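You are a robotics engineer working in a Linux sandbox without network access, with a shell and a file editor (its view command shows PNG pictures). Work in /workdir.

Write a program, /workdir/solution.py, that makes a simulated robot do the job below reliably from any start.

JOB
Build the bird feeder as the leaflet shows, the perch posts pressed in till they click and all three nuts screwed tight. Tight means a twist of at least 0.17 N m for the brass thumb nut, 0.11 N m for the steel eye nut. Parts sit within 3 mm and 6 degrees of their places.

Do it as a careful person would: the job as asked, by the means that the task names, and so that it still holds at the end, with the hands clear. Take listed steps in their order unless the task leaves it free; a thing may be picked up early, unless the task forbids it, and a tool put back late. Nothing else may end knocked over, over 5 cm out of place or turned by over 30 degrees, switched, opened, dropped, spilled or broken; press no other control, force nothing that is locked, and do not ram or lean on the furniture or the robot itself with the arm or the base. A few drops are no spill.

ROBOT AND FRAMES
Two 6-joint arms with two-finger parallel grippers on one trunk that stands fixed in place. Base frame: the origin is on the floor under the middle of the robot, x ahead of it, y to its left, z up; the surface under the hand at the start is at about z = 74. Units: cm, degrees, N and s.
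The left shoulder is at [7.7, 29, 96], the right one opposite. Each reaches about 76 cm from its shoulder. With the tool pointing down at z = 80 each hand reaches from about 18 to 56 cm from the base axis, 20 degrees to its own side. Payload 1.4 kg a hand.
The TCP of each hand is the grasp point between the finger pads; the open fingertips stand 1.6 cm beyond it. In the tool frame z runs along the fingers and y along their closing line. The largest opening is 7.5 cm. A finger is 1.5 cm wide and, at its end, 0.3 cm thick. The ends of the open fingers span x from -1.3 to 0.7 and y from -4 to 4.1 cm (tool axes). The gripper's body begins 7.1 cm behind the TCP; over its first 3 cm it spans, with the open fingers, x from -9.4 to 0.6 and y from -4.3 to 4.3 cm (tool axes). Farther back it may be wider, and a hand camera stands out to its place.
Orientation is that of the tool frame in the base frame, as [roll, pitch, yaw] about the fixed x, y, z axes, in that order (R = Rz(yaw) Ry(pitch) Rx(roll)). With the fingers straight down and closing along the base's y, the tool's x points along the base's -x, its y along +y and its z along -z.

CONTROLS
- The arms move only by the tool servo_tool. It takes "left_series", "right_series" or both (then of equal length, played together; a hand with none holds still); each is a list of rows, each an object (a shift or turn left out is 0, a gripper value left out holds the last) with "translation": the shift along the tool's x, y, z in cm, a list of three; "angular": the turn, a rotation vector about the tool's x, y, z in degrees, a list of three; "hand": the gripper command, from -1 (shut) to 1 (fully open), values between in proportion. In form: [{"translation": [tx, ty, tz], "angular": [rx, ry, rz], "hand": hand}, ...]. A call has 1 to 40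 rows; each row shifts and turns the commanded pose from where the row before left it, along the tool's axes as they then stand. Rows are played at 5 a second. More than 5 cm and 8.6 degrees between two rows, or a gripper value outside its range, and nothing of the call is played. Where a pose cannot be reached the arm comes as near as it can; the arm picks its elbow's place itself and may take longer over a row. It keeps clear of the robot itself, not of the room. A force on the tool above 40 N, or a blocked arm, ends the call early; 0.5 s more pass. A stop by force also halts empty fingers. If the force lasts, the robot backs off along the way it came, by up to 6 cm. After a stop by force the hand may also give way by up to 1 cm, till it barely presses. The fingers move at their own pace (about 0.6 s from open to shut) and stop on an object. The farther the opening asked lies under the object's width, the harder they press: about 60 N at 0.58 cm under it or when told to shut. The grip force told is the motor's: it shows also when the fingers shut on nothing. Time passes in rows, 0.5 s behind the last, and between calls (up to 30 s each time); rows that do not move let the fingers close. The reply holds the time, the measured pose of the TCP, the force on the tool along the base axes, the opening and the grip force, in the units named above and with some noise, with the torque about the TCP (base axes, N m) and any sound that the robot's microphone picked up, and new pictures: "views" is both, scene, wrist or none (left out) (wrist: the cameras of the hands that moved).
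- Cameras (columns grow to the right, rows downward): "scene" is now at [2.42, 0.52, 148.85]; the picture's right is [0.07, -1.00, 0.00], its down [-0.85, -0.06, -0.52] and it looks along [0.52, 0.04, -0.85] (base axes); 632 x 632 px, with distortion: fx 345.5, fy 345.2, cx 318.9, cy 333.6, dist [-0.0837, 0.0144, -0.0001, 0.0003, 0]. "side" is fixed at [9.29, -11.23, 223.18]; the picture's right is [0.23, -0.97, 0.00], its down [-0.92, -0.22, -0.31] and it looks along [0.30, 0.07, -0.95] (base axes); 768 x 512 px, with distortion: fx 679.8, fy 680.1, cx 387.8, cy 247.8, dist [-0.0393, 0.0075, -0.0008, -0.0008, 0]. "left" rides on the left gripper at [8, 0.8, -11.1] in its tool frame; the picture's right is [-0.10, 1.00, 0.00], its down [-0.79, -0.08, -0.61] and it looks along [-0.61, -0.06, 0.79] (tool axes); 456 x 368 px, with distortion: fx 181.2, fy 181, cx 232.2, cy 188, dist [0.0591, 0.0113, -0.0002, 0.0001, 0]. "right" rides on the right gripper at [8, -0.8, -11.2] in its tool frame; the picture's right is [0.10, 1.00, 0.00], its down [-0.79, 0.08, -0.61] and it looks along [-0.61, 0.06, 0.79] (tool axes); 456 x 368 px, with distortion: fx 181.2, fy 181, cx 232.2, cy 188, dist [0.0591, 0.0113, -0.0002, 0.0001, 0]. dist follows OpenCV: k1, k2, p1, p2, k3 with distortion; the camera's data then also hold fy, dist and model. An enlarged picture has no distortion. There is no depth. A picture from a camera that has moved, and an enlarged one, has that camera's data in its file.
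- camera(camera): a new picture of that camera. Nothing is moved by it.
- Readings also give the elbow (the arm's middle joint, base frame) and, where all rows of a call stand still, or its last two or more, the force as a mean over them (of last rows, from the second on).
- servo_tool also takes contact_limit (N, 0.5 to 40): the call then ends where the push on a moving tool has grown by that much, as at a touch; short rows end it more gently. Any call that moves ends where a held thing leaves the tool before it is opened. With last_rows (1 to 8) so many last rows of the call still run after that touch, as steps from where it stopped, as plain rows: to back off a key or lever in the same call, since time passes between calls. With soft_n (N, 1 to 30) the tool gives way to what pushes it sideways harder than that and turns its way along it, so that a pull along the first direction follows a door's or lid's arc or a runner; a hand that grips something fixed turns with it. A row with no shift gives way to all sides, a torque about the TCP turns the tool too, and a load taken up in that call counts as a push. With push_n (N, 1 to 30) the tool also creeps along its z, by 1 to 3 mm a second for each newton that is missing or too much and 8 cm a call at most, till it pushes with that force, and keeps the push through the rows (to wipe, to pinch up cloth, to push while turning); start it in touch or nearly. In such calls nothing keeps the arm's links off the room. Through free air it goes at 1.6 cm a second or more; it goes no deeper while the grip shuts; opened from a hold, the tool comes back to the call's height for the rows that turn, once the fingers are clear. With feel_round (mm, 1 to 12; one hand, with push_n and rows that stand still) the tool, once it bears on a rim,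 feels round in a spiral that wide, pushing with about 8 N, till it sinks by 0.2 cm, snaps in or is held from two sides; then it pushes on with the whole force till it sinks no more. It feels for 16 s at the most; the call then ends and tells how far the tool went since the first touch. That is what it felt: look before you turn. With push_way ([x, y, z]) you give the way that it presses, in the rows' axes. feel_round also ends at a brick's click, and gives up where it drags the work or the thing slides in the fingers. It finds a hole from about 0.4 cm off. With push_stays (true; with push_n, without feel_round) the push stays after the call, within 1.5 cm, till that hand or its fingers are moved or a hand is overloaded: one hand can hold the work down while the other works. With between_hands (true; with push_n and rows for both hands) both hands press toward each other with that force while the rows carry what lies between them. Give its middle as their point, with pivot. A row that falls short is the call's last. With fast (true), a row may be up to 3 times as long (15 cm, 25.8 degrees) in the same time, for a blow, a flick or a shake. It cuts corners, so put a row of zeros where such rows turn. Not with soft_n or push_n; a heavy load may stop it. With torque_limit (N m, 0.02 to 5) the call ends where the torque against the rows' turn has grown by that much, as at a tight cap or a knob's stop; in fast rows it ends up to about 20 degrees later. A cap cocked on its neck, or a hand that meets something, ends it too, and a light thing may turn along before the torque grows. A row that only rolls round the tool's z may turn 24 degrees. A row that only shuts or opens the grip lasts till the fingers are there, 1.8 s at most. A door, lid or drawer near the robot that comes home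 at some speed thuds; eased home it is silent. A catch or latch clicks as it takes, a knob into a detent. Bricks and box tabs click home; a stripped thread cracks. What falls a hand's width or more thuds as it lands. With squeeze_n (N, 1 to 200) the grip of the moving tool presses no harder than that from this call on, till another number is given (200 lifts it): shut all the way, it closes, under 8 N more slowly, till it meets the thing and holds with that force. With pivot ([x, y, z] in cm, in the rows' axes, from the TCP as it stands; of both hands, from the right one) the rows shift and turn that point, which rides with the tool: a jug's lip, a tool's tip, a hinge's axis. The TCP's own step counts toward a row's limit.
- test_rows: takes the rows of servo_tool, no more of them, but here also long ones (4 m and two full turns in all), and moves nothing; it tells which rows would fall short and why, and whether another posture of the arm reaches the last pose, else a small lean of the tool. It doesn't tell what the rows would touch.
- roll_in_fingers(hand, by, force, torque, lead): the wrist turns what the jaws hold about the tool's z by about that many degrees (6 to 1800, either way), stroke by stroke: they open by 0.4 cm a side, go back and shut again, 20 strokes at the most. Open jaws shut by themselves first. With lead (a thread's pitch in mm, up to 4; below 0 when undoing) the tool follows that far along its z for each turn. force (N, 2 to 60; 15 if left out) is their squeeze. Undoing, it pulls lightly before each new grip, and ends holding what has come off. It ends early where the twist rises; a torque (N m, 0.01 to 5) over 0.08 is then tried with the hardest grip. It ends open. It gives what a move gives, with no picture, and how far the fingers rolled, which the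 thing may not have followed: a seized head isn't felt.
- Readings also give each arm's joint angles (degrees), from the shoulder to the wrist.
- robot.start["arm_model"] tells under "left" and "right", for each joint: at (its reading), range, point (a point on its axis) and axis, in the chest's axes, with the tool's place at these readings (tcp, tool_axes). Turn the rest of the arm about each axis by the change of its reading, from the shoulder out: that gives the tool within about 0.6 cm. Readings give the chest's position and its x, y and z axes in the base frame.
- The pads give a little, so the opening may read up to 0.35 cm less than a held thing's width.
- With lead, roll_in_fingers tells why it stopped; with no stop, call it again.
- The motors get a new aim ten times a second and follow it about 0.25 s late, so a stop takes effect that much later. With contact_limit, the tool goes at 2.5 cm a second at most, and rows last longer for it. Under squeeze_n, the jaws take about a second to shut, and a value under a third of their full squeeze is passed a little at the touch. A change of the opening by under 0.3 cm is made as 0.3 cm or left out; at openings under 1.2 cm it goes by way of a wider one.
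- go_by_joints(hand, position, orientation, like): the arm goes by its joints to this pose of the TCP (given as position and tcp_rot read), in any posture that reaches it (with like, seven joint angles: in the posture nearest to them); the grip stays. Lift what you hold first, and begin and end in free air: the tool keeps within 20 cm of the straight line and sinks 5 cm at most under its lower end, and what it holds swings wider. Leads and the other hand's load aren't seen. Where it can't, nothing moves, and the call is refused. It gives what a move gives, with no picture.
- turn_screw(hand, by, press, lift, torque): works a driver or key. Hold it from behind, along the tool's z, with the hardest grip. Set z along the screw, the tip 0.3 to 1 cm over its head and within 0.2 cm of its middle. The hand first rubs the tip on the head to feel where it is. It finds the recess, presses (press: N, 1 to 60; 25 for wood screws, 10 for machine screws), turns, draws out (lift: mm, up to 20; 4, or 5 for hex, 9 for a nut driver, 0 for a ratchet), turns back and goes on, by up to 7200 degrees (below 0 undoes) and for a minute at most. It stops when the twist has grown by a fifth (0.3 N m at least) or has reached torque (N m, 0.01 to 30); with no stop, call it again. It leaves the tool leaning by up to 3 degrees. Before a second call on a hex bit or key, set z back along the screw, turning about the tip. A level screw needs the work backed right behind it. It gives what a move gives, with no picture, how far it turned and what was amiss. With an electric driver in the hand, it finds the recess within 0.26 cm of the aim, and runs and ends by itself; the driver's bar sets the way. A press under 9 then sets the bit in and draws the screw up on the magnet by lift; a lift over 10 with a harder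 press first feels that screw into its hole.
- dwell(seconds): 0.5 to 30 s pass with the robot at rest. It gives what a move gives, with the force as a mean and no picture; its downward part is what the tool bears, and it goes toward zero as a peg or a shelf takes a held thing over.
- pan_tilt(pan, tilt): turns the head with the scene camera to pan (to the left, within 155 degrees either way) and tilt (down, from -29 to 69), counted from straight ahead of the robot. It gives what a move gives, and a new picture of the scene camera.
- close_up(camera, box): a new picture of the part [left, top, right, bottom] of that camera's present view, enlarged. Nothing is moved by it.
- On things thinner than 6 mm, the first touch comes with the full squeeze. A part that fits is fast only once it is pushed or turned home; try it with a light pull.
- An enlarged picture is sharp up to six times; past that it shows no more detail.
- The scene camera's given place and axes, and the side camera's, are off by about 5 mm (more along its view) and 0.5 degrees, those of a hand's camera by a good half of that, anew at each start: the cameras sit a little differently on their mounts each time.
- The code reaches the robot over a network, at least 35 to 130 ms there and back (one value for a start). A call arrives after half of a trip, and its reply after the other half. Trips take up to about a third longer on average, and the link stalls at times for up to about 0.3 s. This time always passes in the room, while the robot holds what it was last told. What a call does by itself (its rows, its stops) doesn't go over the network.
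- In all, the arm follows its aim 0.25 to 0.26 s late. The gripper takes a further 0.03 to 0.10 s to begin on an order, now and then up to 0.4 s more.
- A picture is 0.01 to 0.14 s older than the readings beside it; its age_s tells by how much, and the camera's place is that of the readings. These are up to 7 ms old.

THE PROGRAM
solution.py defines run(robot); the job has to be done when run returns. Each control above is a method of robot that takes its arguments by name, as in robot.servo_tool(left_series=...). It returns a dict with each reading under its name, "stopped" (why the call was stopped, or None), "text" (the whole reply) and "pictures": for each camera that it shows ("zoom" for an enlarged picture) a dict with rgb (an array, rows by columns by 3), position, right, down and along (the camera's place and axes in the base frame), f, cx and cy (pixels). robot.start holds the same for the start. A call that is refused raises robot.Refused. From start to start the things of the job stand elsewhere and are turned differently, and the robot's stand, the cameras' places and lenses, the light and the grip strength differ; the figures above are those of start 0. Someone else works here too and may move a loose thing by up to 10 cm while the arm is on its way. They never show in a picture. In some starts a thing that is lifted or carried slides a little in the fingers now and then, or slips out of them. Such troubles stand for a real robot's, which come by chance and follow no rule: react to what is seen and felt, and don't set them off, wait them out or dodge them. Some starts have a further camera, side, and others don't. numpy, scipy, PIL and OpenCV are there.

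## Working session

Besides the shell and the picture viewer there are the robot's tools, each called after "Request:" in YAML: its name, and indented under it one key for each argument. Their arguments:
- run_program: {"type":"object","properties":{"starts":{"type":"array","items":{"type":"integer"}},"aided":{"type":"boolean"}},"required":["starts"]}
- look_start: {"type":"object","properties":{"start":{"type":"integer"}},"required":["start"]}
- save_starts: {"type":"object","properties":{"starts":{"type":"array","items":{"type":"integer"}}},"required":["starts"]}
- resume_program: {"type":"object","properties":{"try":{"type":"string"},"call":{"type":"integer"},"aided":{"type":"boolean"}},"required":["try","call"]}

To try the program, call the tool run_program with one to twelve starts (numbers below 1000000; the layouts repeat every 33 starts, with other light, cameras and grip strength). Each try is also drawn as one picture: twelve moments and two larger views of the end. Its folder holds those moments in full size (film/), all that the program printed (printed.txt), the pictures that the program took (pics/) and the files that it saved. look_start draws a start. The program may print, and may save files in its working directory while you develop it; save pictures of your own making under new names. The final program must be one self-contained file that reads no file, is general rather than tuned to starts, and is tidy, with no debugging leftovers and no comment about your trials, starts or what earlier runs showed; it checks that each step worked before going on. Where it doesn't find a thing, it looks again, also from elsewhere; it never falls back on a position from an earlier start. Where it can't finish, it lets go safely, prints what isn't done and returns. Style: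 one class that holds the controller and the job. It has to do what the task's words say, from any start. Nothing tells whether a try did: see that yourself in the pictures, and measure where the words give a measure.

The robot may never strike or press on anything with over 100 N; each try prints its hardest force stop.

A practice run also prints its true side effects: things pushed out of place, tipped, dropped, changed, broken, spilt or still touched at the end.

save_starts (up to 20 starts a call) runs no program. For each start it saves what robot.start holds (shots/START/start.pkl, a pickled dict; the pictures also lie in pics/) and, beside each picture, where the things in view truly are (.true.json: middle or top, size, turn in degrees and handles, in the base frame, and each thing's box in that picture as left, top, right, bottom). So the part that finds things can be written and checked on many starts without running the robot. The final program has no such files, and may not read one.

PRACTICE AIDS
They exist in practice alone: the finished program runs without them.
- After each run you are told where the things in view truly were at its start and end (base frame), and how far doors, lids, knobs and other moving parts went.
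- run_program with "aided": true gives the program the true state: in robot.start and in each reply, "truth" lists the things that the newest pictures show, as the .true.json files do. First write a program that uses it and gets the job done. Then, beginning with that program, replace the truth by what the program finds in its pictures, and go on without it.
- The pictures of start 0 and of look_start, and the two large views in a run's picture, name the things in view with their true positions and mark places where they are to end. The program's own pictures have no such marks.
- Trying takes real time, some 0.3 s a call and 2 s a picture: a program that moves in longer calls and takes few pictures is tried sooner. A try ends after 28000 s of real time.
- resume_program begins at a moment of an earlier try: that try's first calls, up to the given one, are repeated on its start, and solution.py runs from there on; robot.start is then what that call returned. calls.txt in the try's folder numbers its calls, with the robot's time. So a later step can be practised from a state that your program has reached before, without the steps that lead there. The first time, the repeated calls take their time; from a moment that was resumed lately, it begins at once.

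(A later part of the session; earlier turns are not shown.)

```bash
cd /workdir; cat src/50_move.py src/55_fit_in.py
```

```text
    # ------------------------------------------------------------ travelling

    def go(self, hand, goal, opening=None):
        """Takes an arm through free air to some joint readings."""
        self.anchor(hand)
        name = self.held(hand)
        load = None if name is None else apply(self.value[name], self.shape(name)['edges'][::3, :3])
        skip = [n for n in self.things if name and name in (n, self.parent[n])]
        obstacles, width = self.obstacles(skip, OTHER[hand]), max(self.width[hand], opening or 0)
        for margin in (2.8, 2.2, 1.6, 1.2, 0.8):
            passing = self.route(hand, self.angles[hand], goal, width, obstacles, load, margin)
            if passing is not None:
                return self.insist(self.play({hand: self.joint_way(hand, passing)}, opening))
        raise Trouble(f'the {hand} arm finds no free way')

    def anchor(self, hand):
        """Rows count from the commanded pose, which a stop shifts unseen; a move by joints sets it anew."""
        if hand in self.adrift:
            self.adrift.discard(hand)
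            T = self.reading[hand]
            with contextlib.suppress(Trouble):
                self.call('go_by_joints', hand=hand, position=T[:3, 3].tolist(), like=self.reply[hand + '_joint angles'],
                          orientation=Rotation.from_matrix(T[:3, :3]).as_euler('xyz', degrees=True).tolist())
                self.command[hand] = T

    def insist(self, trouble):
        if trouble:
            raise Trouble(trouble)

    def travel(self, hand, T, opening=None):
        goal = self.angles_for(hand, T)
        if joint_room(goal) < 0:
            raise Trouble(f'the {hand} arm cannot reach a pose')
        self.go(hand, goal, opening)

    def park(self, hand):
        if np.abs(self.angles[hand] - PARK).max() > 3:
            self.go(hand, PARK)

    def hover(self, hand, T, heights, opening=None):
        """Travels to the first of some heights above a pose that is within reach."""
        height = next((z for z in heights if joint_room(self.angles_for(hand, shift(0, 0, z) @ T)) > 2), heights[-1])
        self.travel(hand, shift(0, 0, height) @ T, opening)

    def grip(self, hand, opening, force=None):
        """Opens or shuts the fingers with the arm at rest."""
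        self.play({hand: [self.command[hand]]}, opening, **({} if force is None else dict(squeeze_n=force)))

    def nudge(self, hand, T, length=2.0, gain=1.0):
        """Moves the tool toward the true pose T by adding a share of what is missing to the present command."""
        aim = self.command[hand] @ step(gain * delta(self.reading[hand], self.commanded(hand, T)))
        return self.play({hand: straight(self.command[hand], aim, length, 5)})

    def slide(self, hand, way, length):
        """Shifts the tool by a vector of the room, in rows of some length."""
        return self.nudge(hand, shift(*way) @ self.pose(hand), length)

    def lift(self, hand, height=4.0):
        """Raises the tool by some height, or as much of it as the arm can."""
        heights = [z for z in np.linspace(height, 0.5, 12) if joint_room(self.angles_for(hand, shift(0, 0, z) @ self.pose(hand))) > -3]
        if heights:
            self.insist(self.slide(hand, heights[0] * UP, 1.0))

    def home_in(self, hand, goal, tolerance, tries=4):
        """Nudges the tool to the true pose goal() until it is near enough."""
        for _ in range(tries):
            far, turned = apart(self.pose(hand), goal())
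            if far + 0.05 * turned < tolerance:
                break
            self.insist(self.nudge(hand, goal(), gain=0.7))

    # ------------------------------------------------------------ handling parts

    def make_sure(self, hand, name, planned):
        """Checks that a thing that a hand is about to take is still near the pose that was planned with."""
        seen = [self.inspect(hand, name)]
        if not seen[0]:
            seen.append(self.inspect('scene', name))
        if False in seen and True not in seen:
            if name not in self.seat and name not in HOLLOW:
                self.forget(name)
            raise Trouble(f'{name} is not where it was')
        middle = self.shape(name)['middle']
        if np.linalg.norm(apply(self.pose(name), middle) - apply(planned, middle)) > 1.5:
            raise Trouble(f'{name} has been moved')

    def close_on(self, move):
        """Brings the open fingers round a thing, by sight, and shuts them."""
        hand, name, width, planned = move['hand'], move['name'], move['width'], self.pose(move['name'])

        def tool(height=0.0):
            return shift(0, 0, height) @ self.pose(name) @ move['reach']

        self.park(OTHER[hand])
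        wider = np.minimum(move['opening'] + np.array([1.2, 0.5, 0]) * (name not in HOLLOW), 7.5)
        fingers, body = self.clearances(hand, np.array([tool()] * 3), wider, self.obstacles())
        self.hover(hand, tool(), (6, 5, 4), wider[np.argmax((fingers > fingers[2] - 0.02) & (body > min(body[2], 1.5) - 0.02))])
        self.look_around(hand)
        self.make_sure(hand, name, planned)
        self.insist(self.glide(hand, tool(1.8)))
        self.make_sure(hand, name, planned)
        self.home_in(hand, lambda: tool(1.8), 0.22, 2)
        free = self.reply[hand + '_force'][2]
        self.insist(self.slide(hand, tool(0.08)[:3, 3] - self.pose(hand)[:3, 3], 0.3))
        self.inspect(hand, name)
        for _ in range(2):
            if self.reply[hand + '_force'][2] > free + 5:
                self.insist(self.slide(hand, 0.25 * UP, 0.3))
                break
            self.home_in(hand, tool, 0.18, 1)
        self.note('before closing', np.round(delta(self.pose(hand), tool()), 2), self.reply[hand + '_force'])
        for left in (2, 1, 0):
            self.grip(hand, 0, SQUEEZE.get(kind(name), 45))
            self.note('closed', self.width[hand], width)
            if self.width[hand] < width + 0.1 or not left:
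                break
            self.grip(hand, self.width[hand] + 0.6)
        if self.width[hand] < 0.55 * width - 0.1:
            raise Trouble(f'the fingers missed {name}')
        self.pinch[hand] = self.width[hand]

    def pick(self, move):
        hand, name = move['hand'], move['name']
        self.close_on(move)
        self.take_hold(hand, name, move['grasp'], apart(move['grasp'], move['reach'])[1], -0.45 < self.width[hand] - move['width'] < 0.1)
        self.lift_out(hand)
        if self.inspect(hand, name) is False and not self.inspect('scene', name):
            raise Trouble(f'{name} sits badly in the fingers')
        self.note('in hand', np.round(delta(move['grasp'], inv(self.value[name])) * [1, 1, 1, 57, 57, 57], 2))

    def lift_out(self, hand):
        """Raises a hand, so far that what it holds comes clear of any rod or groove."""
        name, height = self.held(hand), 4.0
        for place in PLACES[kind(name)].poses if name and kind(name) in PLACES else ():
            off = (inv(self.pose('floor')) @ self.pose(name) - place)[:3, 3]
            if np.hypot(*off[:2]) < 2:
                height = max(height, PLACES[kind(name)].rises[0] + 1.5 - off[2])
        self.lift(hand, height)

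    def take_hold(self, hand, name, grasp, slant, square):
        """Tells the filter that the fingers have shut on a thing, which centres and mostly squares it."""
        self.attach(name, hand)
        A, pitch = adjoint(grasp), (1 if kind(name) == 'thumb' else 5) + slant
        self.loosen(name, A @ spread((0.05 + slant / 60, 0.5, 0.04 + slant / 100), (5 + slant, pitch / 6, 8 + slant)) @ A.T)
        across = [1, 3, 5]

        def linearise():
            held = self.value[name] @ grasp
            return (adjoint(inv(grasp)) @ self.rates(name, hand))[across], delta(held, np.eye(4))[across]

        self.update(*linearise(), (spread(0.03, 0.6) if square else spread(0.2, 20))[across][:, across], 3, linearise)

    def let_go(self, hand, parent):
        name = self.held(hand)
        self.grip(hand, max(self.width[hand] + 0.5, 1.25))
        self.attach(name, parent)
        self.loosen(name, spread((0.1, 0.1, 0.2), 1.5))

    def destination(self, hand, goal):
        """The best of a goal's poses for a part as it now sits in the fingers, or None."""
        name = self.held(hand)
        raised = dict(goal, poses=shift(0, 0, 0.35) @ goal['poses'])
        found = self.cheapest(np.zeros(1), [self.leaving(name, hand, inv(self.value[name])[None], np.array([self.width[hand]]), raised)])
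        return found and goal['poses'][found[2][0]]

    def lay(self, name, rest, near):
        """Tells the filter that a thing lies on the table as in the pose `rest`, close to another pose."""
        middle, R = self.shape(name)['middle'], near[:3, :3] @ rest[:3, :3].T
        T = turn(2, heading((R[0, 0] + R[1, 1], R[1, 0] - R[0, 1]))) @ rest
        T[:2, 3] += (apply(near, middle) - apply(T, middle))[:2]
        self.enter(name, T, level_spread(T, middle, 0.4, 6))

    def put_down(self, hand, T):
        name = self.held(hand)

        def tool(height=0.0):
            return shift(0, 0, height) @ T @ inv(self.value[name])

        self.hover(hand, tool(), (4, 3, 2))
        self.look_around(hand)
        self.inspect(hand, name)
        self.insist(self.glide(hand, tool(0.5)))
        self.home_in(hand, lambda: tool(0.5), 0.25, 2)
        self.insist(self.slide(hand, (tool(-0.12)[2, 3] - self.pose(hand)[2, 3]) * UP, 0.15))
        self.note('put', np.round(delta(self.pose(name), T), 2), self.reply[hand + '_force'])
        self.let_go(hand, None)
        self.grip(hand, min(self.width[hand] + 0.7, 7.5))
        self.lay(name, T, self.pose(name))
        self.lift(hand)
        self.make_sure(hand, name, self.pose(name))

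    def carry_out(self, move):
        self.pick(move)
        target = self.destination(move['hand'], move['goal'])
        if target is None:
            raise Trouble(f'{move["name"]} sits badly in the fingers')
        (self.fit_in if move['goal']['fits'] else self.put_down)(move['hand'], target)

    # ------------------------------------------------------------ fitting parts in

    def mates(self, name, place):
        """For each foot of a part at its place, the fitted part that it meets there."""
        others = [n for n in self.seat if kind(n) == MATES.get(kind(name))]
        return [min(others, key=lambda n: np.linalg.norm(self.seat[n][:2, 3] - foot[:2]))
                for foot in apply(place, PLACES[kind(name)].feet) if others]

    def followed(self, name, place):
        """A place on the floor, shifted and turned as the parts that it meets sit within their play."""
        mouths = apply(place, PLACES[kind(name)].feet + PLACES[kind(name)].rises[0] * UP)
        off = np.array([apply(self.value[n] @ inv(self.seat[n]), p) - p for n, p in zip(self.mates(name, place), mouths)])
        if not len(off):
            return place
        arm = mouths - mouths.mean(0)
        yaw = np.cross(arm, off)[:, 2].sum() / ((arm ** 2).sum() + 1)
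        return shift(*np.clip(off.mean(0), -0.25, 0.25)) @ place @ turn(2, yaw / DEG)

    def over(self, name, place, height=0.0):
        """The tool pose that holds a part some way above a place on the floor."""
        return self.pose('floor') @ shift(0, 0, height) @ self.followed(name, place) @ inv(self.value[name])

    def offsets(self, name, place):
        """How far the feet of a part are from where they belong: sideways, and each one's height."""
        feet = PLACES[kind(name)].feet
        off = apply(inv(self.pose('floor')) @ self.pose(name), feet) - apply(self.followed(name, place), feet)
        self.note('offsets', off.ravel())
        return np.linalg.norm(off[:, :2], axis=1).max(), off[:, 2]

    def sight(self, camera, name, place):
        """Takes close looks at a part over its place, and at what it meets there."""
        T, feet = self.pose(name), PLACES[kind(name)].feet
        others = ['floor'] + sorted(set(self.mates(name, place))) + ['bar'] * (kind(name) == 'thumb')
        seen = [self.inspect(camera, name, others, 2.5)]
        for foot in apply(T, feet) if camera in SIDE and np.ptp(feet[:, 0]) > 13 else []:
            ray = apply(inv(self.pose(self.eye(camera))), foot)
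            if np.abs(ray[:2]).max() < 0.9 * ray[2]:
                picture = self.zoom(camera, [foot], 3.0)
                seen.append([self.refit(picture, n) for n in others + [name]][-1])
        return any(seen) or seen[0]

    def watch(self, hand, name, place):
        """Follows the floor and a part at its place; a long part is also looked at from the head."""
        self.follow('floor')
        long = np.ptp(PLACES[kind(name)].feet[:, 0]) > 13
        seen = [self.sight(camera, name, place) for camera in ['scene'] * int(long) + [hand]]
        return any(seen) or seen[-1]

    def bring_over(self, hand, place, clear):
        """Carries a part to `clear` above the height at which it first meets its place."""
        name = self.held(hand)
        rise = PLACES[kind(name)].rises[0]
        self.park(OTHER[hand])
        self.follow('floor')
        self.hover(hand, self.over(name, place), rise + np.array([4, 2.5, 1.5]))
        self.follow('floor')
        self.look_around(hand)
        self.inspect(hand, name, sorted(set(self.mates(name, place))), 4)
        self.insist(self.glide(hand, self.over(name, place, rise + clear + 0.2), 1.5))
        self.sight('scene', name, place)
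        self.sight(hand, name, place)

    def lead_in(self, hand, place, rise, clear, on_rod):
        """Lowers a part into the mouth of a hole or groove, or onto a rod, `rise` above its place.  While
        it bears on the rim, it is lifted and tried again, each time a little farther aside; a part that
        already rides on a rod is turned about it instead."""
        name = self.held(hand)
        depth, reach = min(rise - 0.15, 0.6), max(np.abs(PLACES[kind(name)].feet).max(), 4)
        inward = -0.12 * np.sign(place[1, 3]) * (kind(name) == 'pane')    # the groove's inner lip slopes into it
        for attempt in range(14):
            x, y, yaw = self.rng.normal(0, 0.013 * attempt * (attempt > 1), 3)
            if on_rod:
                T = self.pose(name)
                yaw = heading((inv(T) @ self.pose('floor') @ place)[:2, 0]) + 15 * yaw
                self.insist(self.glide(hand, shift(0, 0, rise + clear - self.offsets(name, place)[1].mean()) @ T @ turn(2, yaw) @ inv(self.value[name])))
            else:
                aim = shift(x, y + inward, 0) @ place @ turn(2, yaw / reach / DEG)
                self.home_in(hand, lambda: self.over(name, aim, rise + clear), 0.09)
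            self.note('aimed', attempt)
            self.insist(self.slide(hand, -(self.offsets(name, place)[1].mean() - rise + depth) * UP, 0.2))
            if on_rod and attempt:
                axis = self.command[hand] @ self.value[name]
                self.insist(self.play({hand: [axis @ turn(2, a) @ inv(self.value[name]) for a in (1, 2, 3, 1.5, 0, -1, -2, -3, -1.5, 0)]}))
            self.note('pushed', self.reply[hand + '_force'])
            self.watch(hand, name, place)
            aside, heights = self.offsets(name, place)
            if heights.mean() < rise - depth / 2 and heights.max() < rise - depth / 3 and aside < 0.4:
                return
            self.insist(self.slide(hand, (depth + clear) * UP, 0.45))
        raise Trouble(f'{name} does not go in')

    def lower(self, hand, place, height):
        """Takes a part that has been led in straight down to some height above its place."""
        name = self.held(hand)
        left = self.offsets(name, place)[1].mean() - height
        for most in [1.5] + [4] * 9:
            if left < 0.25:
                return
            self.insist(self.slide(hand, -min(left, most) * self.pose('floor')[:3, 2], 0.7))
            self.note('lowered', self.reply[hand + '_force'])
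            if left > 1 or self.offsets(name, place)[1].mean() - height > 0.25:
                self.follow('floor')
                self.inspect('scene' if kind(name) == 'pane' else hand, name, ['floor'], 2.5)
            aside, heights = self.offsets(name, place)
            before, left = left, heights.mean() - height
            if left > 0.25 and (left > before - 0.15 or np.ptp(heights) > 1 or aside > 0.6):
                break
        raise Trouble(f'{name} jams')

    def fit_in(self, hand, target):
        """Puts the part that a hand holds into the feeder, at a pose in the room, and checks its seat."""
        name, clicks = self.held(hand), self.clicks
        place, rises = inv(self.pose('floor')) @ target, PLACES[kind(name)].rises
        seat = self.nearest_alike(name, min(self.free_places(name), key=lambda T: apart(T, place)[0]), place)
        if kind(name) in NUTS:
            return self.start_nut(hand, seat)
        clear = 0.65 if kind(name) == 'pane' else 0.3
        self.bring_over(hand, place, clear)
        for rise, below in zip(rises, rises[1:] + [-0.3]):
            self.lead_in(hand, place, rise, clear, rise < rises[0])
            self.lower(hand, place, below + 0.4)
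        self.let_go(hand, 'floor')
        self.lift(hand)
        self.check_seat(hand, name, seat)
        self.seated(name, seat, spread((0.06, 0.06, 0.04), 0.3))
        if kind(name) == 'post' and self.clicks > clicks:
            self.fast.add(name)

    def check_seat(self, hand, name, seat):
        """Makes sure that a part that was let go has sunk into its place."""
        seen = [self.watch(hand, name, seat)]
        for again in (True, False):
            aside, heights = self.offsets(name, seat)
            there = aside < 0.45 and heights.max() < 0.45 and tilt(inv(seat) @ self.value[name]) < 9
            self.note('left at', seen, there)
            if there and (True in seen or not (again or False in seen)):
                return
            if again:
                self.park(hand)
                self.loosen(name, spread((0.1, 0.1, 0.2), 1.5))
                seen.append(self.sight('scene', name, seat))
        if True not in seen:
            self.forget(name)
        raise Trouble(f'{name} does not sit in its place')

    # ------------------------------------------------------------ posts and nuts

    def press_post(self, name):
        """Takes a post from above and presses it down till it clicks."""
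        G = (shift(0, 0, 3.1) @ turn(2, np.arange(0, 360, 15))[:, None] @ turn(1, 180 + np.arange(-30, 31, 5))).reshape(-1, 4, 4)
        move = self.best_hold(name, (G, np.full(len(G), 1.59), 3 * (1 + G[:, 2, 2])), self.obstacles([name]))
        if not move:
            raise Trouble(f'{name} is out of reach')
        hand, clicks = move['hand'], self.clicks
        self.close_on(move)
        start = self.command[hand]
        for _ in range(16):
            stopped = self.slide(hand, -0.35 * UP, 0.18)
            self.note('press', self.reading[hand][:3, 3], self.reply[hand + '_force'], self.clicks - clicks)
            if self.clicks > clicks or stopped or self.reply[hand + '_force'][2] > 34:
                break
        self.play({hand: straight(self.command[hand], start, 0.7)})
        self.grip(hand, 3.0)
        self.lift(hand)
        if self.clicks > clicks:
            self.fast.add(name)
        elif self.setbacks < 2:
            raise Trouble(f'{name} does not click')

    def stroke(self, hand, name, place, G):
        """The widest stroke that a hand can make about a nut's place at the grasp G: gives the place turned
        to the middle of the stroke, and half its span."""
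        tools = self.pose('floor') @ shift(0, 0, 0.3) @ place @ turn(2, np.arange(0, 360, 5)) @ G
        fingers, body = self.clearances(hand, tools, WRENCH[kind(name)][0], self.obstacles([name]))
        runs = run_lengths((joint_room(self.angles_for(hand, tools)) > 4) & (fingers > 0.03) & (body > 0.5))
        runs *= joint_room(self.angles_for(hand, shift(0, 0, 3.3) @ tools)) > 2    # it comes and leaves at the start
        half = 2.5 * (runs.max() - 1)
        return place @ turn(2, 5 * runs.argmax() - half), half

    def swing(self, hand, name, place, G, angle, heights, pace, **options):
        """Takes the tool round a nut's place to an angle, and from one height to another, in rows of `pace`
        degrees.  Gives whether a twist stopped it, and how far it turned clockwise."""
        axis = self.pose('floor') @ self.followed(name, place)

        def now():
            return heading((inv(axis) @ self.pose(hand) @ inv(G))[:2, 0])

        start = now()
        count = 2 + int(abs(angle - start) / pace)
        way = [self.commanded(hand, axis @ shift(0, 0, z) @ turn(2, a) @ G)
               for a, z in zip(np.linspace(start, angle, count)[1:], np.linspace(*heights, count)[1:])]
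        stopped = self.play({hand: way}, fast=pace > 5, **options)
        self.note('swung', stopped, round(start), round(now()), self.reply[hand + '_force'], self.reply[hand + '_ft_torque'], self.width[hand])
        if stopped and 'torque' not in stopped:
            raise Trouble(stopped)
        return bool(stopped), start - now()

    def start_nut(self, hand, seat):
        """Sets the nut that a hand holds on its thread and gives it a first stroke."""
        name = self.held(hand)
        rise = PLACES[kind(name)].rises[0]
        place, half = self.stroke(hand, name, seat, inv(self.value[name]))
        if half < 45:
            raise Trouble(f'there is no room to turn {name}')
        self.bring_over(hand, place @ turn(2, half), 0.2)
        for attempt in range(7):
            aim = shift(*self.rng.normal(0, 0.025 * attempt, 2)) @ place @ turn(2, half)
            self.home_in(hand, lambda: self.over(name, aim, rise + 0.2), 0.07)
            self.sight(hand, name, place)
            self.home_in(hand, lambda: self.over(name, aim, rise + 0.15), 0.08, 2)
            self.insist(self.slide(hand, (rise - 0.5 - self.offsets(name, place)[1][0]) * UP, 0.15))
            self.watch(hand, name, place)
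            if self.offsets(name, place)[0] < 0.25:
                self.swing(hand, name, place, inv(self.value[name]), -half, (rise - 0.4, rise - 0.45), 8, torque_limit=0.15)
                self.watch(hand, name, place)
                aside, (height,) = self.offsets(name, place)
                if aside < 0.25 and height < rise - 0.1:
                    break
                self.swing(hand, name, place, inv(self.value[name]), half, (height, rise + 0.2), 8)
            self.insist(self.slide(hand, (rise + 0.3 - self.offsets(name, place)[1][0]) * UP, 0.3))
        else:
            raise Trouble(f'{name} does not find its thread')
        G = inv(self.value[name])
        seat = shift(*seat[:3, 3]) @ turn(2, heading((inv(self.pose('floor')) @ self.pose(name))[:2, 0]))
        self.seat[name] = seat
        self.enter(name, shift(0, 0, height) @ self.followed(name, seat), spread((0.04, 0.04, 0.1), (0.4, 0.4, 4)), 'floor')
        self.grip(hand, WRENCH[kind(name)][0])
        self.swing(hand, name, place, G, half, (height, height + 0.5), 22)
        self.lift(hand)

    def tighten(self, name):
        """Turns a nut down its thread with quick strokes till it bears, and then slowly till it is tight."""
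        opening, pinch, twist = WRENCH[kind(name)]
        leans = {lean: shift(0, 0, pinch) @ turn(1, 180 + lean) @ shift(0.1, 0, -1) for lean in (0, 10, -10, 20, -20)}
        hand, lean, place, half = max(((h, lean, *self.stroke(h, name, self.seat[name], G)) for h in SIDE for lean, G in leans.items()),
                                      key=lambda option: option[3] - 0.8 * abs(option[1]))
        self.note('stroke', hand, lean, half)
        if half < 55:
            raise Trouble(f'there is no room to turn {name}')
        G, bears = leans[lean], name in self.fast

        def height():
            return self.offsets(name, place)[1][0]

        def start():
            """The fingers take the eye square: by the faces of its ring, or by its rim."""
            return half - (half - heading((inv(place) @ self.value[name])[:2, 0])) % 90 * (name == 'eye')

        def tool():
            return self.pose('floor') @ self.followed(name, place) @ shift(0, 0, height()) @ turn(2, half) @ G

        self.park(OTHER[hand])
        self.hover(hand, tool(), (5, 4, 3), opening)
        self.look_around(hand)
        self.watch(hand, name, place)
        self.insist(self.glide(hand, tool(), 1.0))
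        self.swing(hand, name, place, G, start(), (height(), height()), 22)
        for _ in range(int(2400 / half)):
            if self.watch(hand, name, place) is False and not self.inspect('scene', name):
                raise Trouble(f'{name} is not on its thread')
            z, stops = height() - 0.12 * (height() > 0.55), 0
            self.grip(hand, 0, 50 if bears else 15)
            if bears:
                turned, end = 0, max(start() - 60, -half)
                while bears and stops < 3:
                    bears, more = self.swing(hand, name, place, G, end, (z, z), 3, torque_limit=twist)
                    turned, stops = turned + more, stops + bears * (1 + (more < 2.5))
            else:
                bears, turned = self.swing(hand, name, place, G, -half, (z, z - PITCH * half / 180), 22, torque_limit=0.15)
            self.value[name] = self.value[name] @ shift(0, 0, -PITCH * turned / 360) @ turn(2, -turned)
            self.loosen(name, spread((0.02, 0.02, 0.05), (0.3, 0.3, 4)))
            self.grip(hand, opening)
            self.swing(hand, name, place, G, half if stops >= 3 else start(), (height(), height()), 22)
            if stops >= 3:
                self.fast.add(name)
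                return self.lift(hand)
        raise Trouble(f'{name} does not get tight')
```

```bash
cd /workdir; cat src/60_room.py src/70_job.py dev/rig.py dev/show.py tools/mk.py tools/seg.sh tools/pics.py
```

```text
    # ------------------------------------------------------------ making room

    def loose_parts(self, sort=None):
        return [n for n in self.things if kind(n) in PLACES and n not in self.seat and sort in (None, kind(n))]

    def lanes(self, name, ways):
        """For some ways to drag the floor or the rack: what lies in each lane, and what it costs to clear it."""
        outline = self.footprint(name, self.pose(name))[:, 0]
        blockers, costs = [[] for _ in ways], np.zeros(len(ways))
        for other in [n for n in self.things if self.parent[n] is None and n != name]:
            footprint = self.footprint(other, self.pose(other))[:, 0]
            needed = min(1.2, gaps_between(outline, footprint)[0] - 0.15)
            for k in np.flatnonzero(gaps_between(outline, footprint, ways[:, :2]) < needed):
                blockers[k].append(other)
                costs[k] += dict(holder=3.5, roof=4, end=4, floor=np.inf, rack=np.inf, leaflet=np.inf).get(kind(other), 2)
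        for k, way in enumerate(ways):
            if min(cv2.pointPolygonTest(self.table, (float(x), float(y)), True) for x, y in outline + way[:2]) < -3.5:
                costs[k] = np.inf
        return blockers, costs

    def handle(self, name, way):
        """The best hold to drag the floor or the rack by: on itself, or on a part that stands in it."""
        best, middle = None, self.pose(name)[:3, 3]
        for part in [n for n in self.group(name) if kind(n) in (name, 'pan', 'end', 'pane')]:
            bottom = middle[2] + (HOLLOW[name] if part == name else self.shape(name)['size'][2])
            G, widths, costs = grasps(part, [ground_under(self.pose(part), bottom)])
            lever = np.abs(np.cross((self.pose(part) @ G)[:, :3, 3] - middle, unit(way))[:, 2])
            move = self.best_hold(part, (G, widths, costs + 0.2 * lever), self.obstacles([name] * (part == name)), True, way)
            if move and (not best or move['cost'] < best['cost']):
                best = move
        return best

    def drag(self, name, way, blockers=()):
        """Slides the floor or the rack over the table, once the things in its lane are out of the way."""
        goal, outline = self.pose(name)[:3, 3] + way, self.footprint(name, self.pose(name))
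        lane = cv2.convexHull(np.vstack([outline, outline + np.float32(way[:2])]))
        for other in blockers:
            self.set_aside(other, [lane])
        move = self.handle(name, way)
        self.note('drag', name, way, move and (move['name'], move['hand'], move['cost']))
        if not move:
            raise Trouble(f'there is no hold on the {name}')
        hand = move['hand']
        self.close_on(move)
        for _ in range(12):
            left, before = (goal - self.pose(name)[:3, 3]) * [1, 1, 0], self.pose(hand)[:3, 3]
            if np.linalg.norm(left) < 0.8:
                break
            stopped = self.slide(hand, left * min(1, 4 / np.linalg.norm(left)), 0.8)
            self.value[name] = shift(*(self.pose(hand)[:3, 3] - before) * [1, 1, 0]) @ self.value[name]
            self.loosen(name, 0.3 * self.slack(name))
            self.follow(name)
            self.note('dragged', self.pose(name)[:3, 3], heading(self.pose(name)[:2, 0]), self.reply[hand + '_force'])
            self.insist(stopped)
            if np.linalg.norm((goal - self.pose(name)[:3, 3])[:2]) > np.linalg.norm(left) - 0.3:
                break
        self.glide(hand, self.pose(hand))
        self.grip(hand, max(move['opening'], 1.25))
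        self.lift(hand)
        self.follow(name)

    def set_aside(self, name, lanes=()):
        """Moves a loose thing to a free spot on the table, off some lanes."""
        hand = self.parent[name] if self.parent[name] in SIDE else None
        if name == 'holder':
            self.home.setdefault(name, self.pose(name))
        for rest in rests(name)[1::-1] if kind(name) in ('post', 'eye') else rests(name)[:1]:
            goal = self.table_goal(name, rest, False, lanes)
            target = hand and self.destination(hand, goal)
            if target is not None:
                return self.put_down(hand, target)
            move = not hand and self.move_to(name, goal)
            if move:
                return self.carry_out(move)
        raise Trouble(f'there is no place to put {name}')

    def pull_floor(self, near):
        """Slides the floor toward the middle of the robot till it is about `near` ahead, if that is worth it."""
        def awkward(p):
            return 0.9 * np.maximum(p[..., 0] - near - 1, 0) + 0.25 * np.maximum(np.abs(p[..., 1]) - 4, 0)

        self.follow('floor')
        ways, middle = box(range(0, -30, -1), range(-13, 14, 2), (0,)), self.pose('floor')[:3, 3]
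        blockers, costs = self.lanes('floor', ways)
        costs += awkward(middle + ways) + 0.03 * np.linalg.norm(ways, axis=1) + 1.5
        for k in np.argsort(costs)[:10]:
            if costs[k] < awkward(middle) and self.handle('floor', ways[k]):
                return self.drag('floor', ways[k], blockers[k])

    def make_way(self, name):
        """Shifts what keeps the hands from a part: a loose thing beside it, or else the rack."""
        def trouble():
            move = self.move_to(name, self.fitting_goal(name), 9) if kind(name) == 'pane' else self.can_take(name)
            return move['cost'] if move else np.inf

        outline = self.footprint(name, self.pose(name))
        for other in [n for n in self.loose_parts() + ['holder'] if n in self.things and n != name and self.parent[n] is None]:
            if gaps_between(outline[:, 0], self.footprint(other, self.pose(other))[:, 0])[0] < 10 and kind(name) != 'pane' \
                    and not self.can_take(name) and self.can_take(name, [other]) and self.can_take(other):
                return self.set_aside(other, [cv2.convexHull(np.vstack([outline + np.float32(p) for p in circle(6, corners=8)]))])
        if 'rack' in self.things:
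            T, ways, best = self.value['rack'], box((0, -1.5, -3, -5, -7.5, -10, -13, -16, -19), (0, 3, -3, 6, -6, 10, -10), (0,))[1:], (np.inf, 0)
            blockers, costs = self.lanes('rack', ways)
            costs += 0.25 * np.linalg.norm(ways, axis=1)
            for k in np.argsort(costs):
                if costs[k] < best[0] - 1.5:
                    self.value['rack'] = shift(*ways[k]) @ T
                    cost = costs[k] + trouble()
                    self.value['rack'] = T
                    if cost < best[0] and self.handle('rack', ways[k]):
                        best = cost, k
            if best[0] < np.inf:
                self.home.setdefault('rack', T)
                return self.drag('rack', ways[best[1]], blockers[best[1]])
        raise Trouble(f'{name} is out of reach')

    def fetch_from_behind(self):
        """Brings forward the parts that the feeder would bar the hands from, once it stands tall."""
        tall = [solid for sort in ('end', 'roof') for T in PLACES[sort].poses for solid in self.solids_at(sort, self.pose('floor') @ T)]
        gone = self.loose_parts('end') + self.loose_parts('pane')
        for name in [n for n in self.loose_parts() if n not in gone]:
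            later = self.can_take(name, gone, tall)
            if not later or later['cost'] > 3:
                now = self.can_take(name)
                if now and (not later or later['cost'] > now['cost'] + 2):
                    self.set_aside(name)

    def put_back(self):
        """Returns the rack and the holder to where they stood."""
        for name in sorted(self.home, reverse=True):
            way = (self.home[name] - self.pose(name))[:3, 3] * [1, 1, 0]
            if np.linalg.norm(way) < 3.7 and apart(self.home[name], self.nearest_alike(name, self.pose(name), self.home[name]))[1] < 15:
                continue
            if name == 'rack':
                ways = np.array([way - short * unit(way) for short in (0, 1.5, 3)])
                k = next((k for k in range(3) if self.handle(name, ways[k])), 0)
                self.drag(name, ways[k], self.lanes(name, ways)[0][k] and ['holder'])
            else:
                spots = [shift(x, y) @ self.home[name] @ T for x in (0, -1, -2) for y in (0, 1.5, -1.5) for T in alike(name)]
                room = self.room_map([name], blind=False)
                move = self.move_to(name, self.resting_goal(spots, [apart(T, self.home[name])[0] - 3 * min(self.room_at(room, name, T), 1) for T in spots]))
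                if not move:
                    raise Trouble('the holder cannot be put back')
                self.carry_out(move)

    # ------------------------------------------------------------ the job

    def begin(self):
        """Parks the arms and finds the things from the head."""
        self.insist(self.play({h: self.joint_way(h, [PARK]) for h in SIDE}))
        self.lens['scene'] = self.call('pan_tilt', pan=0, tilt=58)['pictures']['scene']
        self.enter('scene', camera_pose(self.lens['scene']), spread((0.5, 0.5, 0.9), 0.5))
        for _ in range(3):
            picture = self.survey()
            self.learn_table(picture)
            self.search(picture, THINGS)
            self.note('survey', picture)
            if 'floor' in self.things:
                return self.learn_extent(picture)
        raise Trouble('the floor is not to be seen')

    def learn_hands(self):
        """Lets each hand look at the table, which tells the errors of its readings."""
        for hand, s in SIDE.items():
            self.travel(hand, shift(30, 22 * s, 96) @ turn(2, -25 * s) @ turn(1, 165), 7.5)
            self.look_around(hand)
            self.learn_fingers(hand)
            self.look_around(hand)
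            self.park(hand)

    def install(self, sort):
        """Takes one more part of a kind into the feeder, if need be by way of the table."""
        for hand in [h for h in SIDE if self.held(h)]:
            target = self.destination(hand, self.fitting_goal(self.held(hand)))
            if target is None:
                raise Trouble(f'{self.held(hand)} sits badly in the fingers')
            return self.fit_in(hand, target)
        if not self.loose_parts(sort):
            self.hunt([n for n in THINGS if kind(n) == sort and n not in self.seat])
        names = sorted(self.loose_parts(sort), key=lambda n: (self.parent[n] != 'floor', self.pose(n)[0, 3] * (-1 if sort == 'pane' else 1)))
        for _ in range(7):
            move = next(filter(None, map(self.plan, names[:1] if sort == 'pane' else names)), None)
            self.note('move', move)
            if not move:
                self.make_way(names[0])
                continue
            self.carry_out(move)
            if move['goal']['fits']:
                return
            names = [move['name']]
        raise Trouble(f'{names[0]} cannot be brought to its place')

    def fasten(self, name):
        if name in self.seat:
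            (self.press_post if kind(name) == 'post' else self.tighten)(name)

    def get_clear(self, hand):
        """After a setback: frees a hand from what it touches, and keeps in it only what is safely held."""
        name = self.held(hand)
        if name and self.has_slipped(hand):
            self.forget(name)
        elif name and kind(name) in NUTS and min(self.offsets(name, T)[0] + self.offsets(name, T)[1][0] for T in self.free_places(name)) < 0.8:
            self.let_go(hand, 'floor')
        if not self.held(hand) and self.reply[hand + '_finger_force'] > 5:
            self.grip(hand, min(self.width[hand] + 1.2, 7.5))
        if np.abs(self.angles[hand] - PARK).max() > 3:
            self.lift_out(hand)

    def recover(self, keep):
        """Puts things in order after a setback.  A part that is held is put down, unless `keep` is its kind."""
        for hand in SIDE:
            self.get_clear(hand)
        self.take_stock()
        for name in filter(None, map(self.held, SIDE)):
            if kind(name) != keep:
                self.set_aside(name)

    def persist(self, task, *arguments, tries=8):
        """Does a task; after each setback it recovers and tries again."""
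        for self.setbacks in range(tries):
            try:
                if self.setbacks:
                    again = task == self.install and (self.setbacks % 2 or arguments == ('pane',))
                    self.recover(arguments[0] if again else None)
                task(*arguments)
                self.note('snap', task.__name__, arguments)
                return
            except (Trouble, ArithmeticError, LookupError, ValueError, cv2.error) as trouble:
                self.note('setback', trouble)
                last = trouble
        raise Trouble(last)

    def attempt(self, task, *arguments):
        """Does a task that the feeder can do without; if it fails, only puts things in order."""
        try:
            self.persist(task, *arguments, tries=4)
        except Trouble as trouble:
            print('Left undone:', trouble)
            self.persist(self.recover, None)

    def assemble(self):
        """Goes through the leaflet's steps, leaving out what is done."""
        for sort in PLACES:
            if self.free_places(sort) and sort in ('wedge', 'post', 'end'):
                self.attempt(*{'wedge': (self.pull_floor, 51), 'post': (self.pull_floor, 40), 'end': (self.fetch_from_behind,)}[sort])
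            for _ in range(2 * len(PLACES[sort].poses)):
                for name in [n for n in self.seat if kind(n) == sort and sort in FASTENED and n not in self.fast]:
                    self.persist(self.fasten, name)
                if self.free_places(sort):
                    self.persist(self.install, sort)
            if sort == 'thumb' and 'eye' not in self.fast:    # the second nut may have eased the first
                self.persist(self.fasten, next(n for n in self.seat if kind(n) == sort))

    def undone(self):
        """What is still missing of the job, in words."""
        missing = [f'{len(self.free_places(sort))} x {sort} not fitted' for sort in PLACES if self.free_places(sort)]
        return missing + [f'{n} not fastened' for n in self.seat if kind(n) in FASTENED and n not in self.fast]

    def wind_up(self):
        """Sets down what is held and takes both hands away, as far as that can be done."""
        for hand in SIDE:
            with contextlib.suppress(Trouble):
                self.get_clear(hand)
                if self.held(hand):
                    self.set_aside(self.held(hand))
            with contextlib.suppress(Trouble):
                self.park(hand)

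    def build(self):
        try:
            self.begin()
            self.persist(self.learn_hands)
            for _ in range(2):
                if self.undone():
                    self.assemble()
                    self.persist(self.take_stock)
        except Trouble as trouble:
            print('Stopped:', trouble)
        self.wind_up()
        if self.home:
            with contextlib.suppress(Trouble):
                self.attempt(self.put_back)
            self.wind_up()
        print('Not done: ' + '; '.join(self.undone()) if self.undone() else 'The bird feeder is built.')


def run(robot):
    FeederBuilder(robot).build()
"""dev wrapper: logging, pictures, snapshots for resume"""
from core import *
import core,sys,pickle,time,os,traceback,glob
from show import overlay
np.set_printoptions(suppress=True,linewidth=200,precision=2)
class Proxy:
    def __init__(s,robot,n=0): s.r=robot; s.n=n; s.start=robot.start; s.Refused=robot.Refused; s.t=robot.start['t']; s.log=open('moves.txt','w',buffering=1); s.w={}; s.w0=time.time()
    def __getattr__(s,k):
        def f(**a):
            w=time.time(); out=getattr(s.r,k)(**a); w=time.time()-w; s.w[k]=s.w.get(k,0)+w; s.n+=1; s.t=out.get('t',s.t)
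            if k not in('close_up','test_rows'):
                hs=[h for h in SIDE if h+'_series' in a or a.get('hand')==h]
                s.log.write('%d %.1f (%.1f) %s %s rows%s %s\n'%(s.n,s.t,w,k,{x:v for x,v in a.items() if 'series' not in x},[len(a.get(h+'_series',[])) for h in hs],' '.join('%s p%s F%s M%s w%s f%s'%(h[0],out[h+'_position'],out[h+'_force'],out[h+'_ft_torque'],out[h+'_width'],out[h+'_finger_force']) for h in hs))+''.join('    '+l+'\n' for l in said(out)))
            return out
        return f
def said(r): return [l for l in r['text'].split('\n') if l and not l.startswith(('left_','right_','chest','head','t:')) and 'joints allow' not in l and 'stops so far' not in l]
class Dev(FeederBuilder):
    k=0; keep=True; most=12; tries=4
    def note(s,*w):
        if w[0]=='fit':
            _,n,p,f=w; s.k+=1
            print('   [%d] %s %s s%.2f n%d part%.2f moved%.2f odd%.0f'%(s.k,p['camera'],n,f['score'],f['count'],f['part'],f['moved'],f.get('odd',0)))
            if s.keep:
                im=p.get('im'); p['im']=overlay(p,s.shape(n),f['pose'],s.screens(p,n),1.5,(255,0,255) if f['score']>0.38 else (255,0,0),im); p.setdefault('k',s.k)
                cv2.imwrite('f%04d.jpg'%p['k'],p['im'][...,::-1])
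                if n in s.things and (s.parent[n] in SIDE or s.keep=='all'): pickle.dump(dict(pic={k:p[k] for k in('rgb','f','cx','cy','camera')},view=s.pose(s.eye(p['camera'])),poses={m:s.pose(m) for m in s.things+list(SIDE)},width=dict(s.width),name=n),open('f%04d.pkl'%p['k'],'wb'))
        elif w[0]=='snap': s.snap(w[1:])
        elif w[0]=='move': print('#%d %.0fs'%(s.robot.n,s.robot.t),say(w[1]))
        elif w[0]=='setback': print('#%d %.0fs SETBACK'%(s.robot.n,s.robot.t),w[1],[(f.name,f.lineno) for f in traceback.extract_tb(w[1].__traceback__)[1:]] if isinstance(w[1],Trouble) else traceback.format_exc()); s.bad=getattr(s,'bad',0)+1; s.snap('setback'); assert s.bad<s.most and s.setbacks<s.tries,'enough'
        elif w[0]=='offsets':
            if str(w[1])!=getattr(s,'lastoff',''): print('      off',w[1])
            s.lastoff=str(w[1])
        elif w[0]=='hunted':
            M=w[1]; im=M['rgb'].copy(); view=inv(s.pose(s.eye(M['camera'])))
            for n in s.things: overlay(M,s.shape(n),view@s.pose(n),s.screens(M,n),1,im=im)
            cv2.imwrite('hunt%d.jpg'%s.robot.n,im[...,::-1]); print('hunted; missing',[n for n in THINGS if n not in s.things])
        elif w[0]=='survey':
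            M=w[1]; im=M['rgb'].copy(); view=inv(s.pose('scene'))
            for n in s.things: overlay(M,s.shape(n),view@s.pose(n),s.screens(M,n),1,im=im)
            cv2.imwrite('survey%d.jpg'%s.robot.n,cv2.resize(im[im.shape[0]//4:im.shape[0]*4//5],None,fx=.6,fy=.6,interpolation=cv2.INTER_AREA)[...,::-1]); print('missing',[n for n in THINGS if n not in s.things])
        else: print('#%d %.0fs'%(s.robot.n,s.robot.t),*[said({'text':x}) if isinstance(x,str) and '\n' in x else x for x in w])
    def snap(s,tag=''):
        d={k:v for k,v in s.__dict__.items() if k!='robot'}
        d['lens']={c:{k:v for k,v in p.items() if k in('rgb','f','cx','cy','dist')} for c,p in s.lens.items()}; d['reply']={k:v for k,v in s.reply.items() if k!='pictures'}
        pickle.dump(d,open('snap%04d.pkl'%s.robot.n,'wb')); print('SNAP',s.robot.n,tag,'t=%.0f wall %.0f cpu %.0f'%(s.robot.t,time.time()-s.robot.w0,time.process_time()),{k:int(v) for k,v in s.robot.w.items()})
def boot(robot,snap=None):
    sys.stdout=open('out.txt','w',buffering=1)
    if snap is None: return Dev(Proxy(robot))
    b=Dev.__new__(Dev); b.__dict__.update(pickle.load(open(snap,'rb'))); b.robot=Proxy(robot,int(snap[-8:-4])); b.__dict__.setdefault('adrift',set()); return b
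def say(m): return None if m is None else 'MOVE %s %s %s cost %.1f w%.1f tilt %.0f slant %.0f to %s grasp at %s'%(m['name'],m['hand'],'fit' if m['goal']['fits'] else 'table',m['cost'],m['width'],180-tilt(m['target']@m['grasp']),apart(m['grasp'],m['reach'])[1],m['target'][:3,3],m['grasp'][:3,3])

import cv2,numpy as np
from core import *
def sheet(ims,out,cols=5,size=(380,310),labels=None):
    ims=[cv2.resize(i,size,interpolation=cv2.INTER_AREA) for i in ims]
    if labels:
        for i,l in zip(ims,labels): cv2.putText(i,str(l),(4,16),0,0.5,(255,255,0),1,cv2.LINE_AA)
    while len(ims)%cols: ims.append(np.zeros_like(ims[0]))
    cv2.imwrite(out,np.vstack([np.hstack(ims[k:k+cols]) for k in range(0,len(ims),cols)])[...,::-1])
def overlay(pic,shape,T,others=np.zeros((0,14,4)),scale=2,col=(255,0,255),im=None):
    im=cv2.resize(pic['rgb'],None,fx=scale,fy=scale,interpolation=cv2.INTER_CUBIC) if im is None else im
    P=visible_edges(pic,shape,T,others)[0]
    for u in (pixels(pic,apply(T,P))+.5)*scale-.5: cv2.circle(im,tuple(np.round(u*16).astype(int).tolist()),18,col,-1,cv2.LINE_AA,4)
    return im
#!/usr/bin/env python3
"""mk.py RUN CALL 'body' -> writes a dev solution.py"""
import sys,subprocess,textwrap
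snap='' if sys.argv[1]=='-' else ",'/workdir/runs/%s/snap%04d.pkl'"%(sys.argv[1],int(sys.argv[2]))
open('/workdir/solution.py','w').write('''import sys; sys.path.insert(0,'/workdir/dev')
from rig import *
def run(robot):
    b=boot(robot%s)
    def do(*names):
        for n in names:
            while n not in b.seat:
                m=b.plan(n); print(say(m)); b.carry_out(m); b.snap(n)
    try:
%s
    except Exception: print(traceback.format_exc())
'''%(snap,textwrap.indent(sys.argv[3],' '*8)))
subprocess.run(['python3','/workdir/tools/build.py'],cwd='/workdir')
#!/bin/bash
# seg.sh RUN FROMCALL TOCALL [f] : compact log; f = with fits
awk -v a=$2 -v b=$3 -v f=$4 '{ if ($1 ~ /^#[0-9]+$/) n=substr($1,2)+0; else if ($1=="SNAP") n=$2+0; if (n<a || n>b) next;
 if ($1 ~ /^\[/) { if (f!="") { nm=$3; k=4; if ($4 !~ /^s[0-9]/) {nm=nm $4; k=5}; printf "%s%s:%s/%s/%s/%s ", $1, substr($2,1,1), nm, substr($k,2), substr($(k+3),6), substr($NF,4) } }
 else if ($1=="off") printf " %s", substr($0,7); else printf "\n%s ", $0 }' runs/$1/out.txt | sed 's/  */ /g' | cut -c1-${W:-200}
echo
#!/usr/bin/env python3
"""pics.py [RUN] k1 k2 ... | a-b  -> tmp/a.jpg of the fit overlays"""
import sys,glob,os,cv2; sys.path.insert(0,'/workdir/dev')
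from show import sheet
a=sys.argv[1:]; d=sorted(glob.glob('/workdir/runs/*_start*'))[-1]
if '_' in a[0]: d='/workdir/runs/'+a.pop(0)
fs=sorted(glob.glob(d+'/f0*.jpg')+glob.glob(d+'/f1*.jpg')+glob.glob(d+'/f2*.jpg')); out=[]
for x in a:
    lo,hi=(map(int,x.split('-')) if '-' in x else (int(x),int(x)))
    out+=[f for f in fs if lo<=int(f[-8:-4])<=hi] or [f for f in fs if int(f[-8:-4])<=lo][-1:]
n=len(out); cols=1 if n==1 else 2 if n<=4 else 3 if n<=9 else 4 if n<=16 else 5
w={1:800,2:600,3:450,4:360,5:300}[cols]
if os.path.exists('/workdir/tmp/a.jpg'): os.remove('/workdir/tmp/a.jpg')
sheet([cv2.imread(f)[...,::-1] for f in out],'/workdir/tmp/a.jpg',cols,(w,int(w*.8)),[f[-8:-4] for f in out])
```

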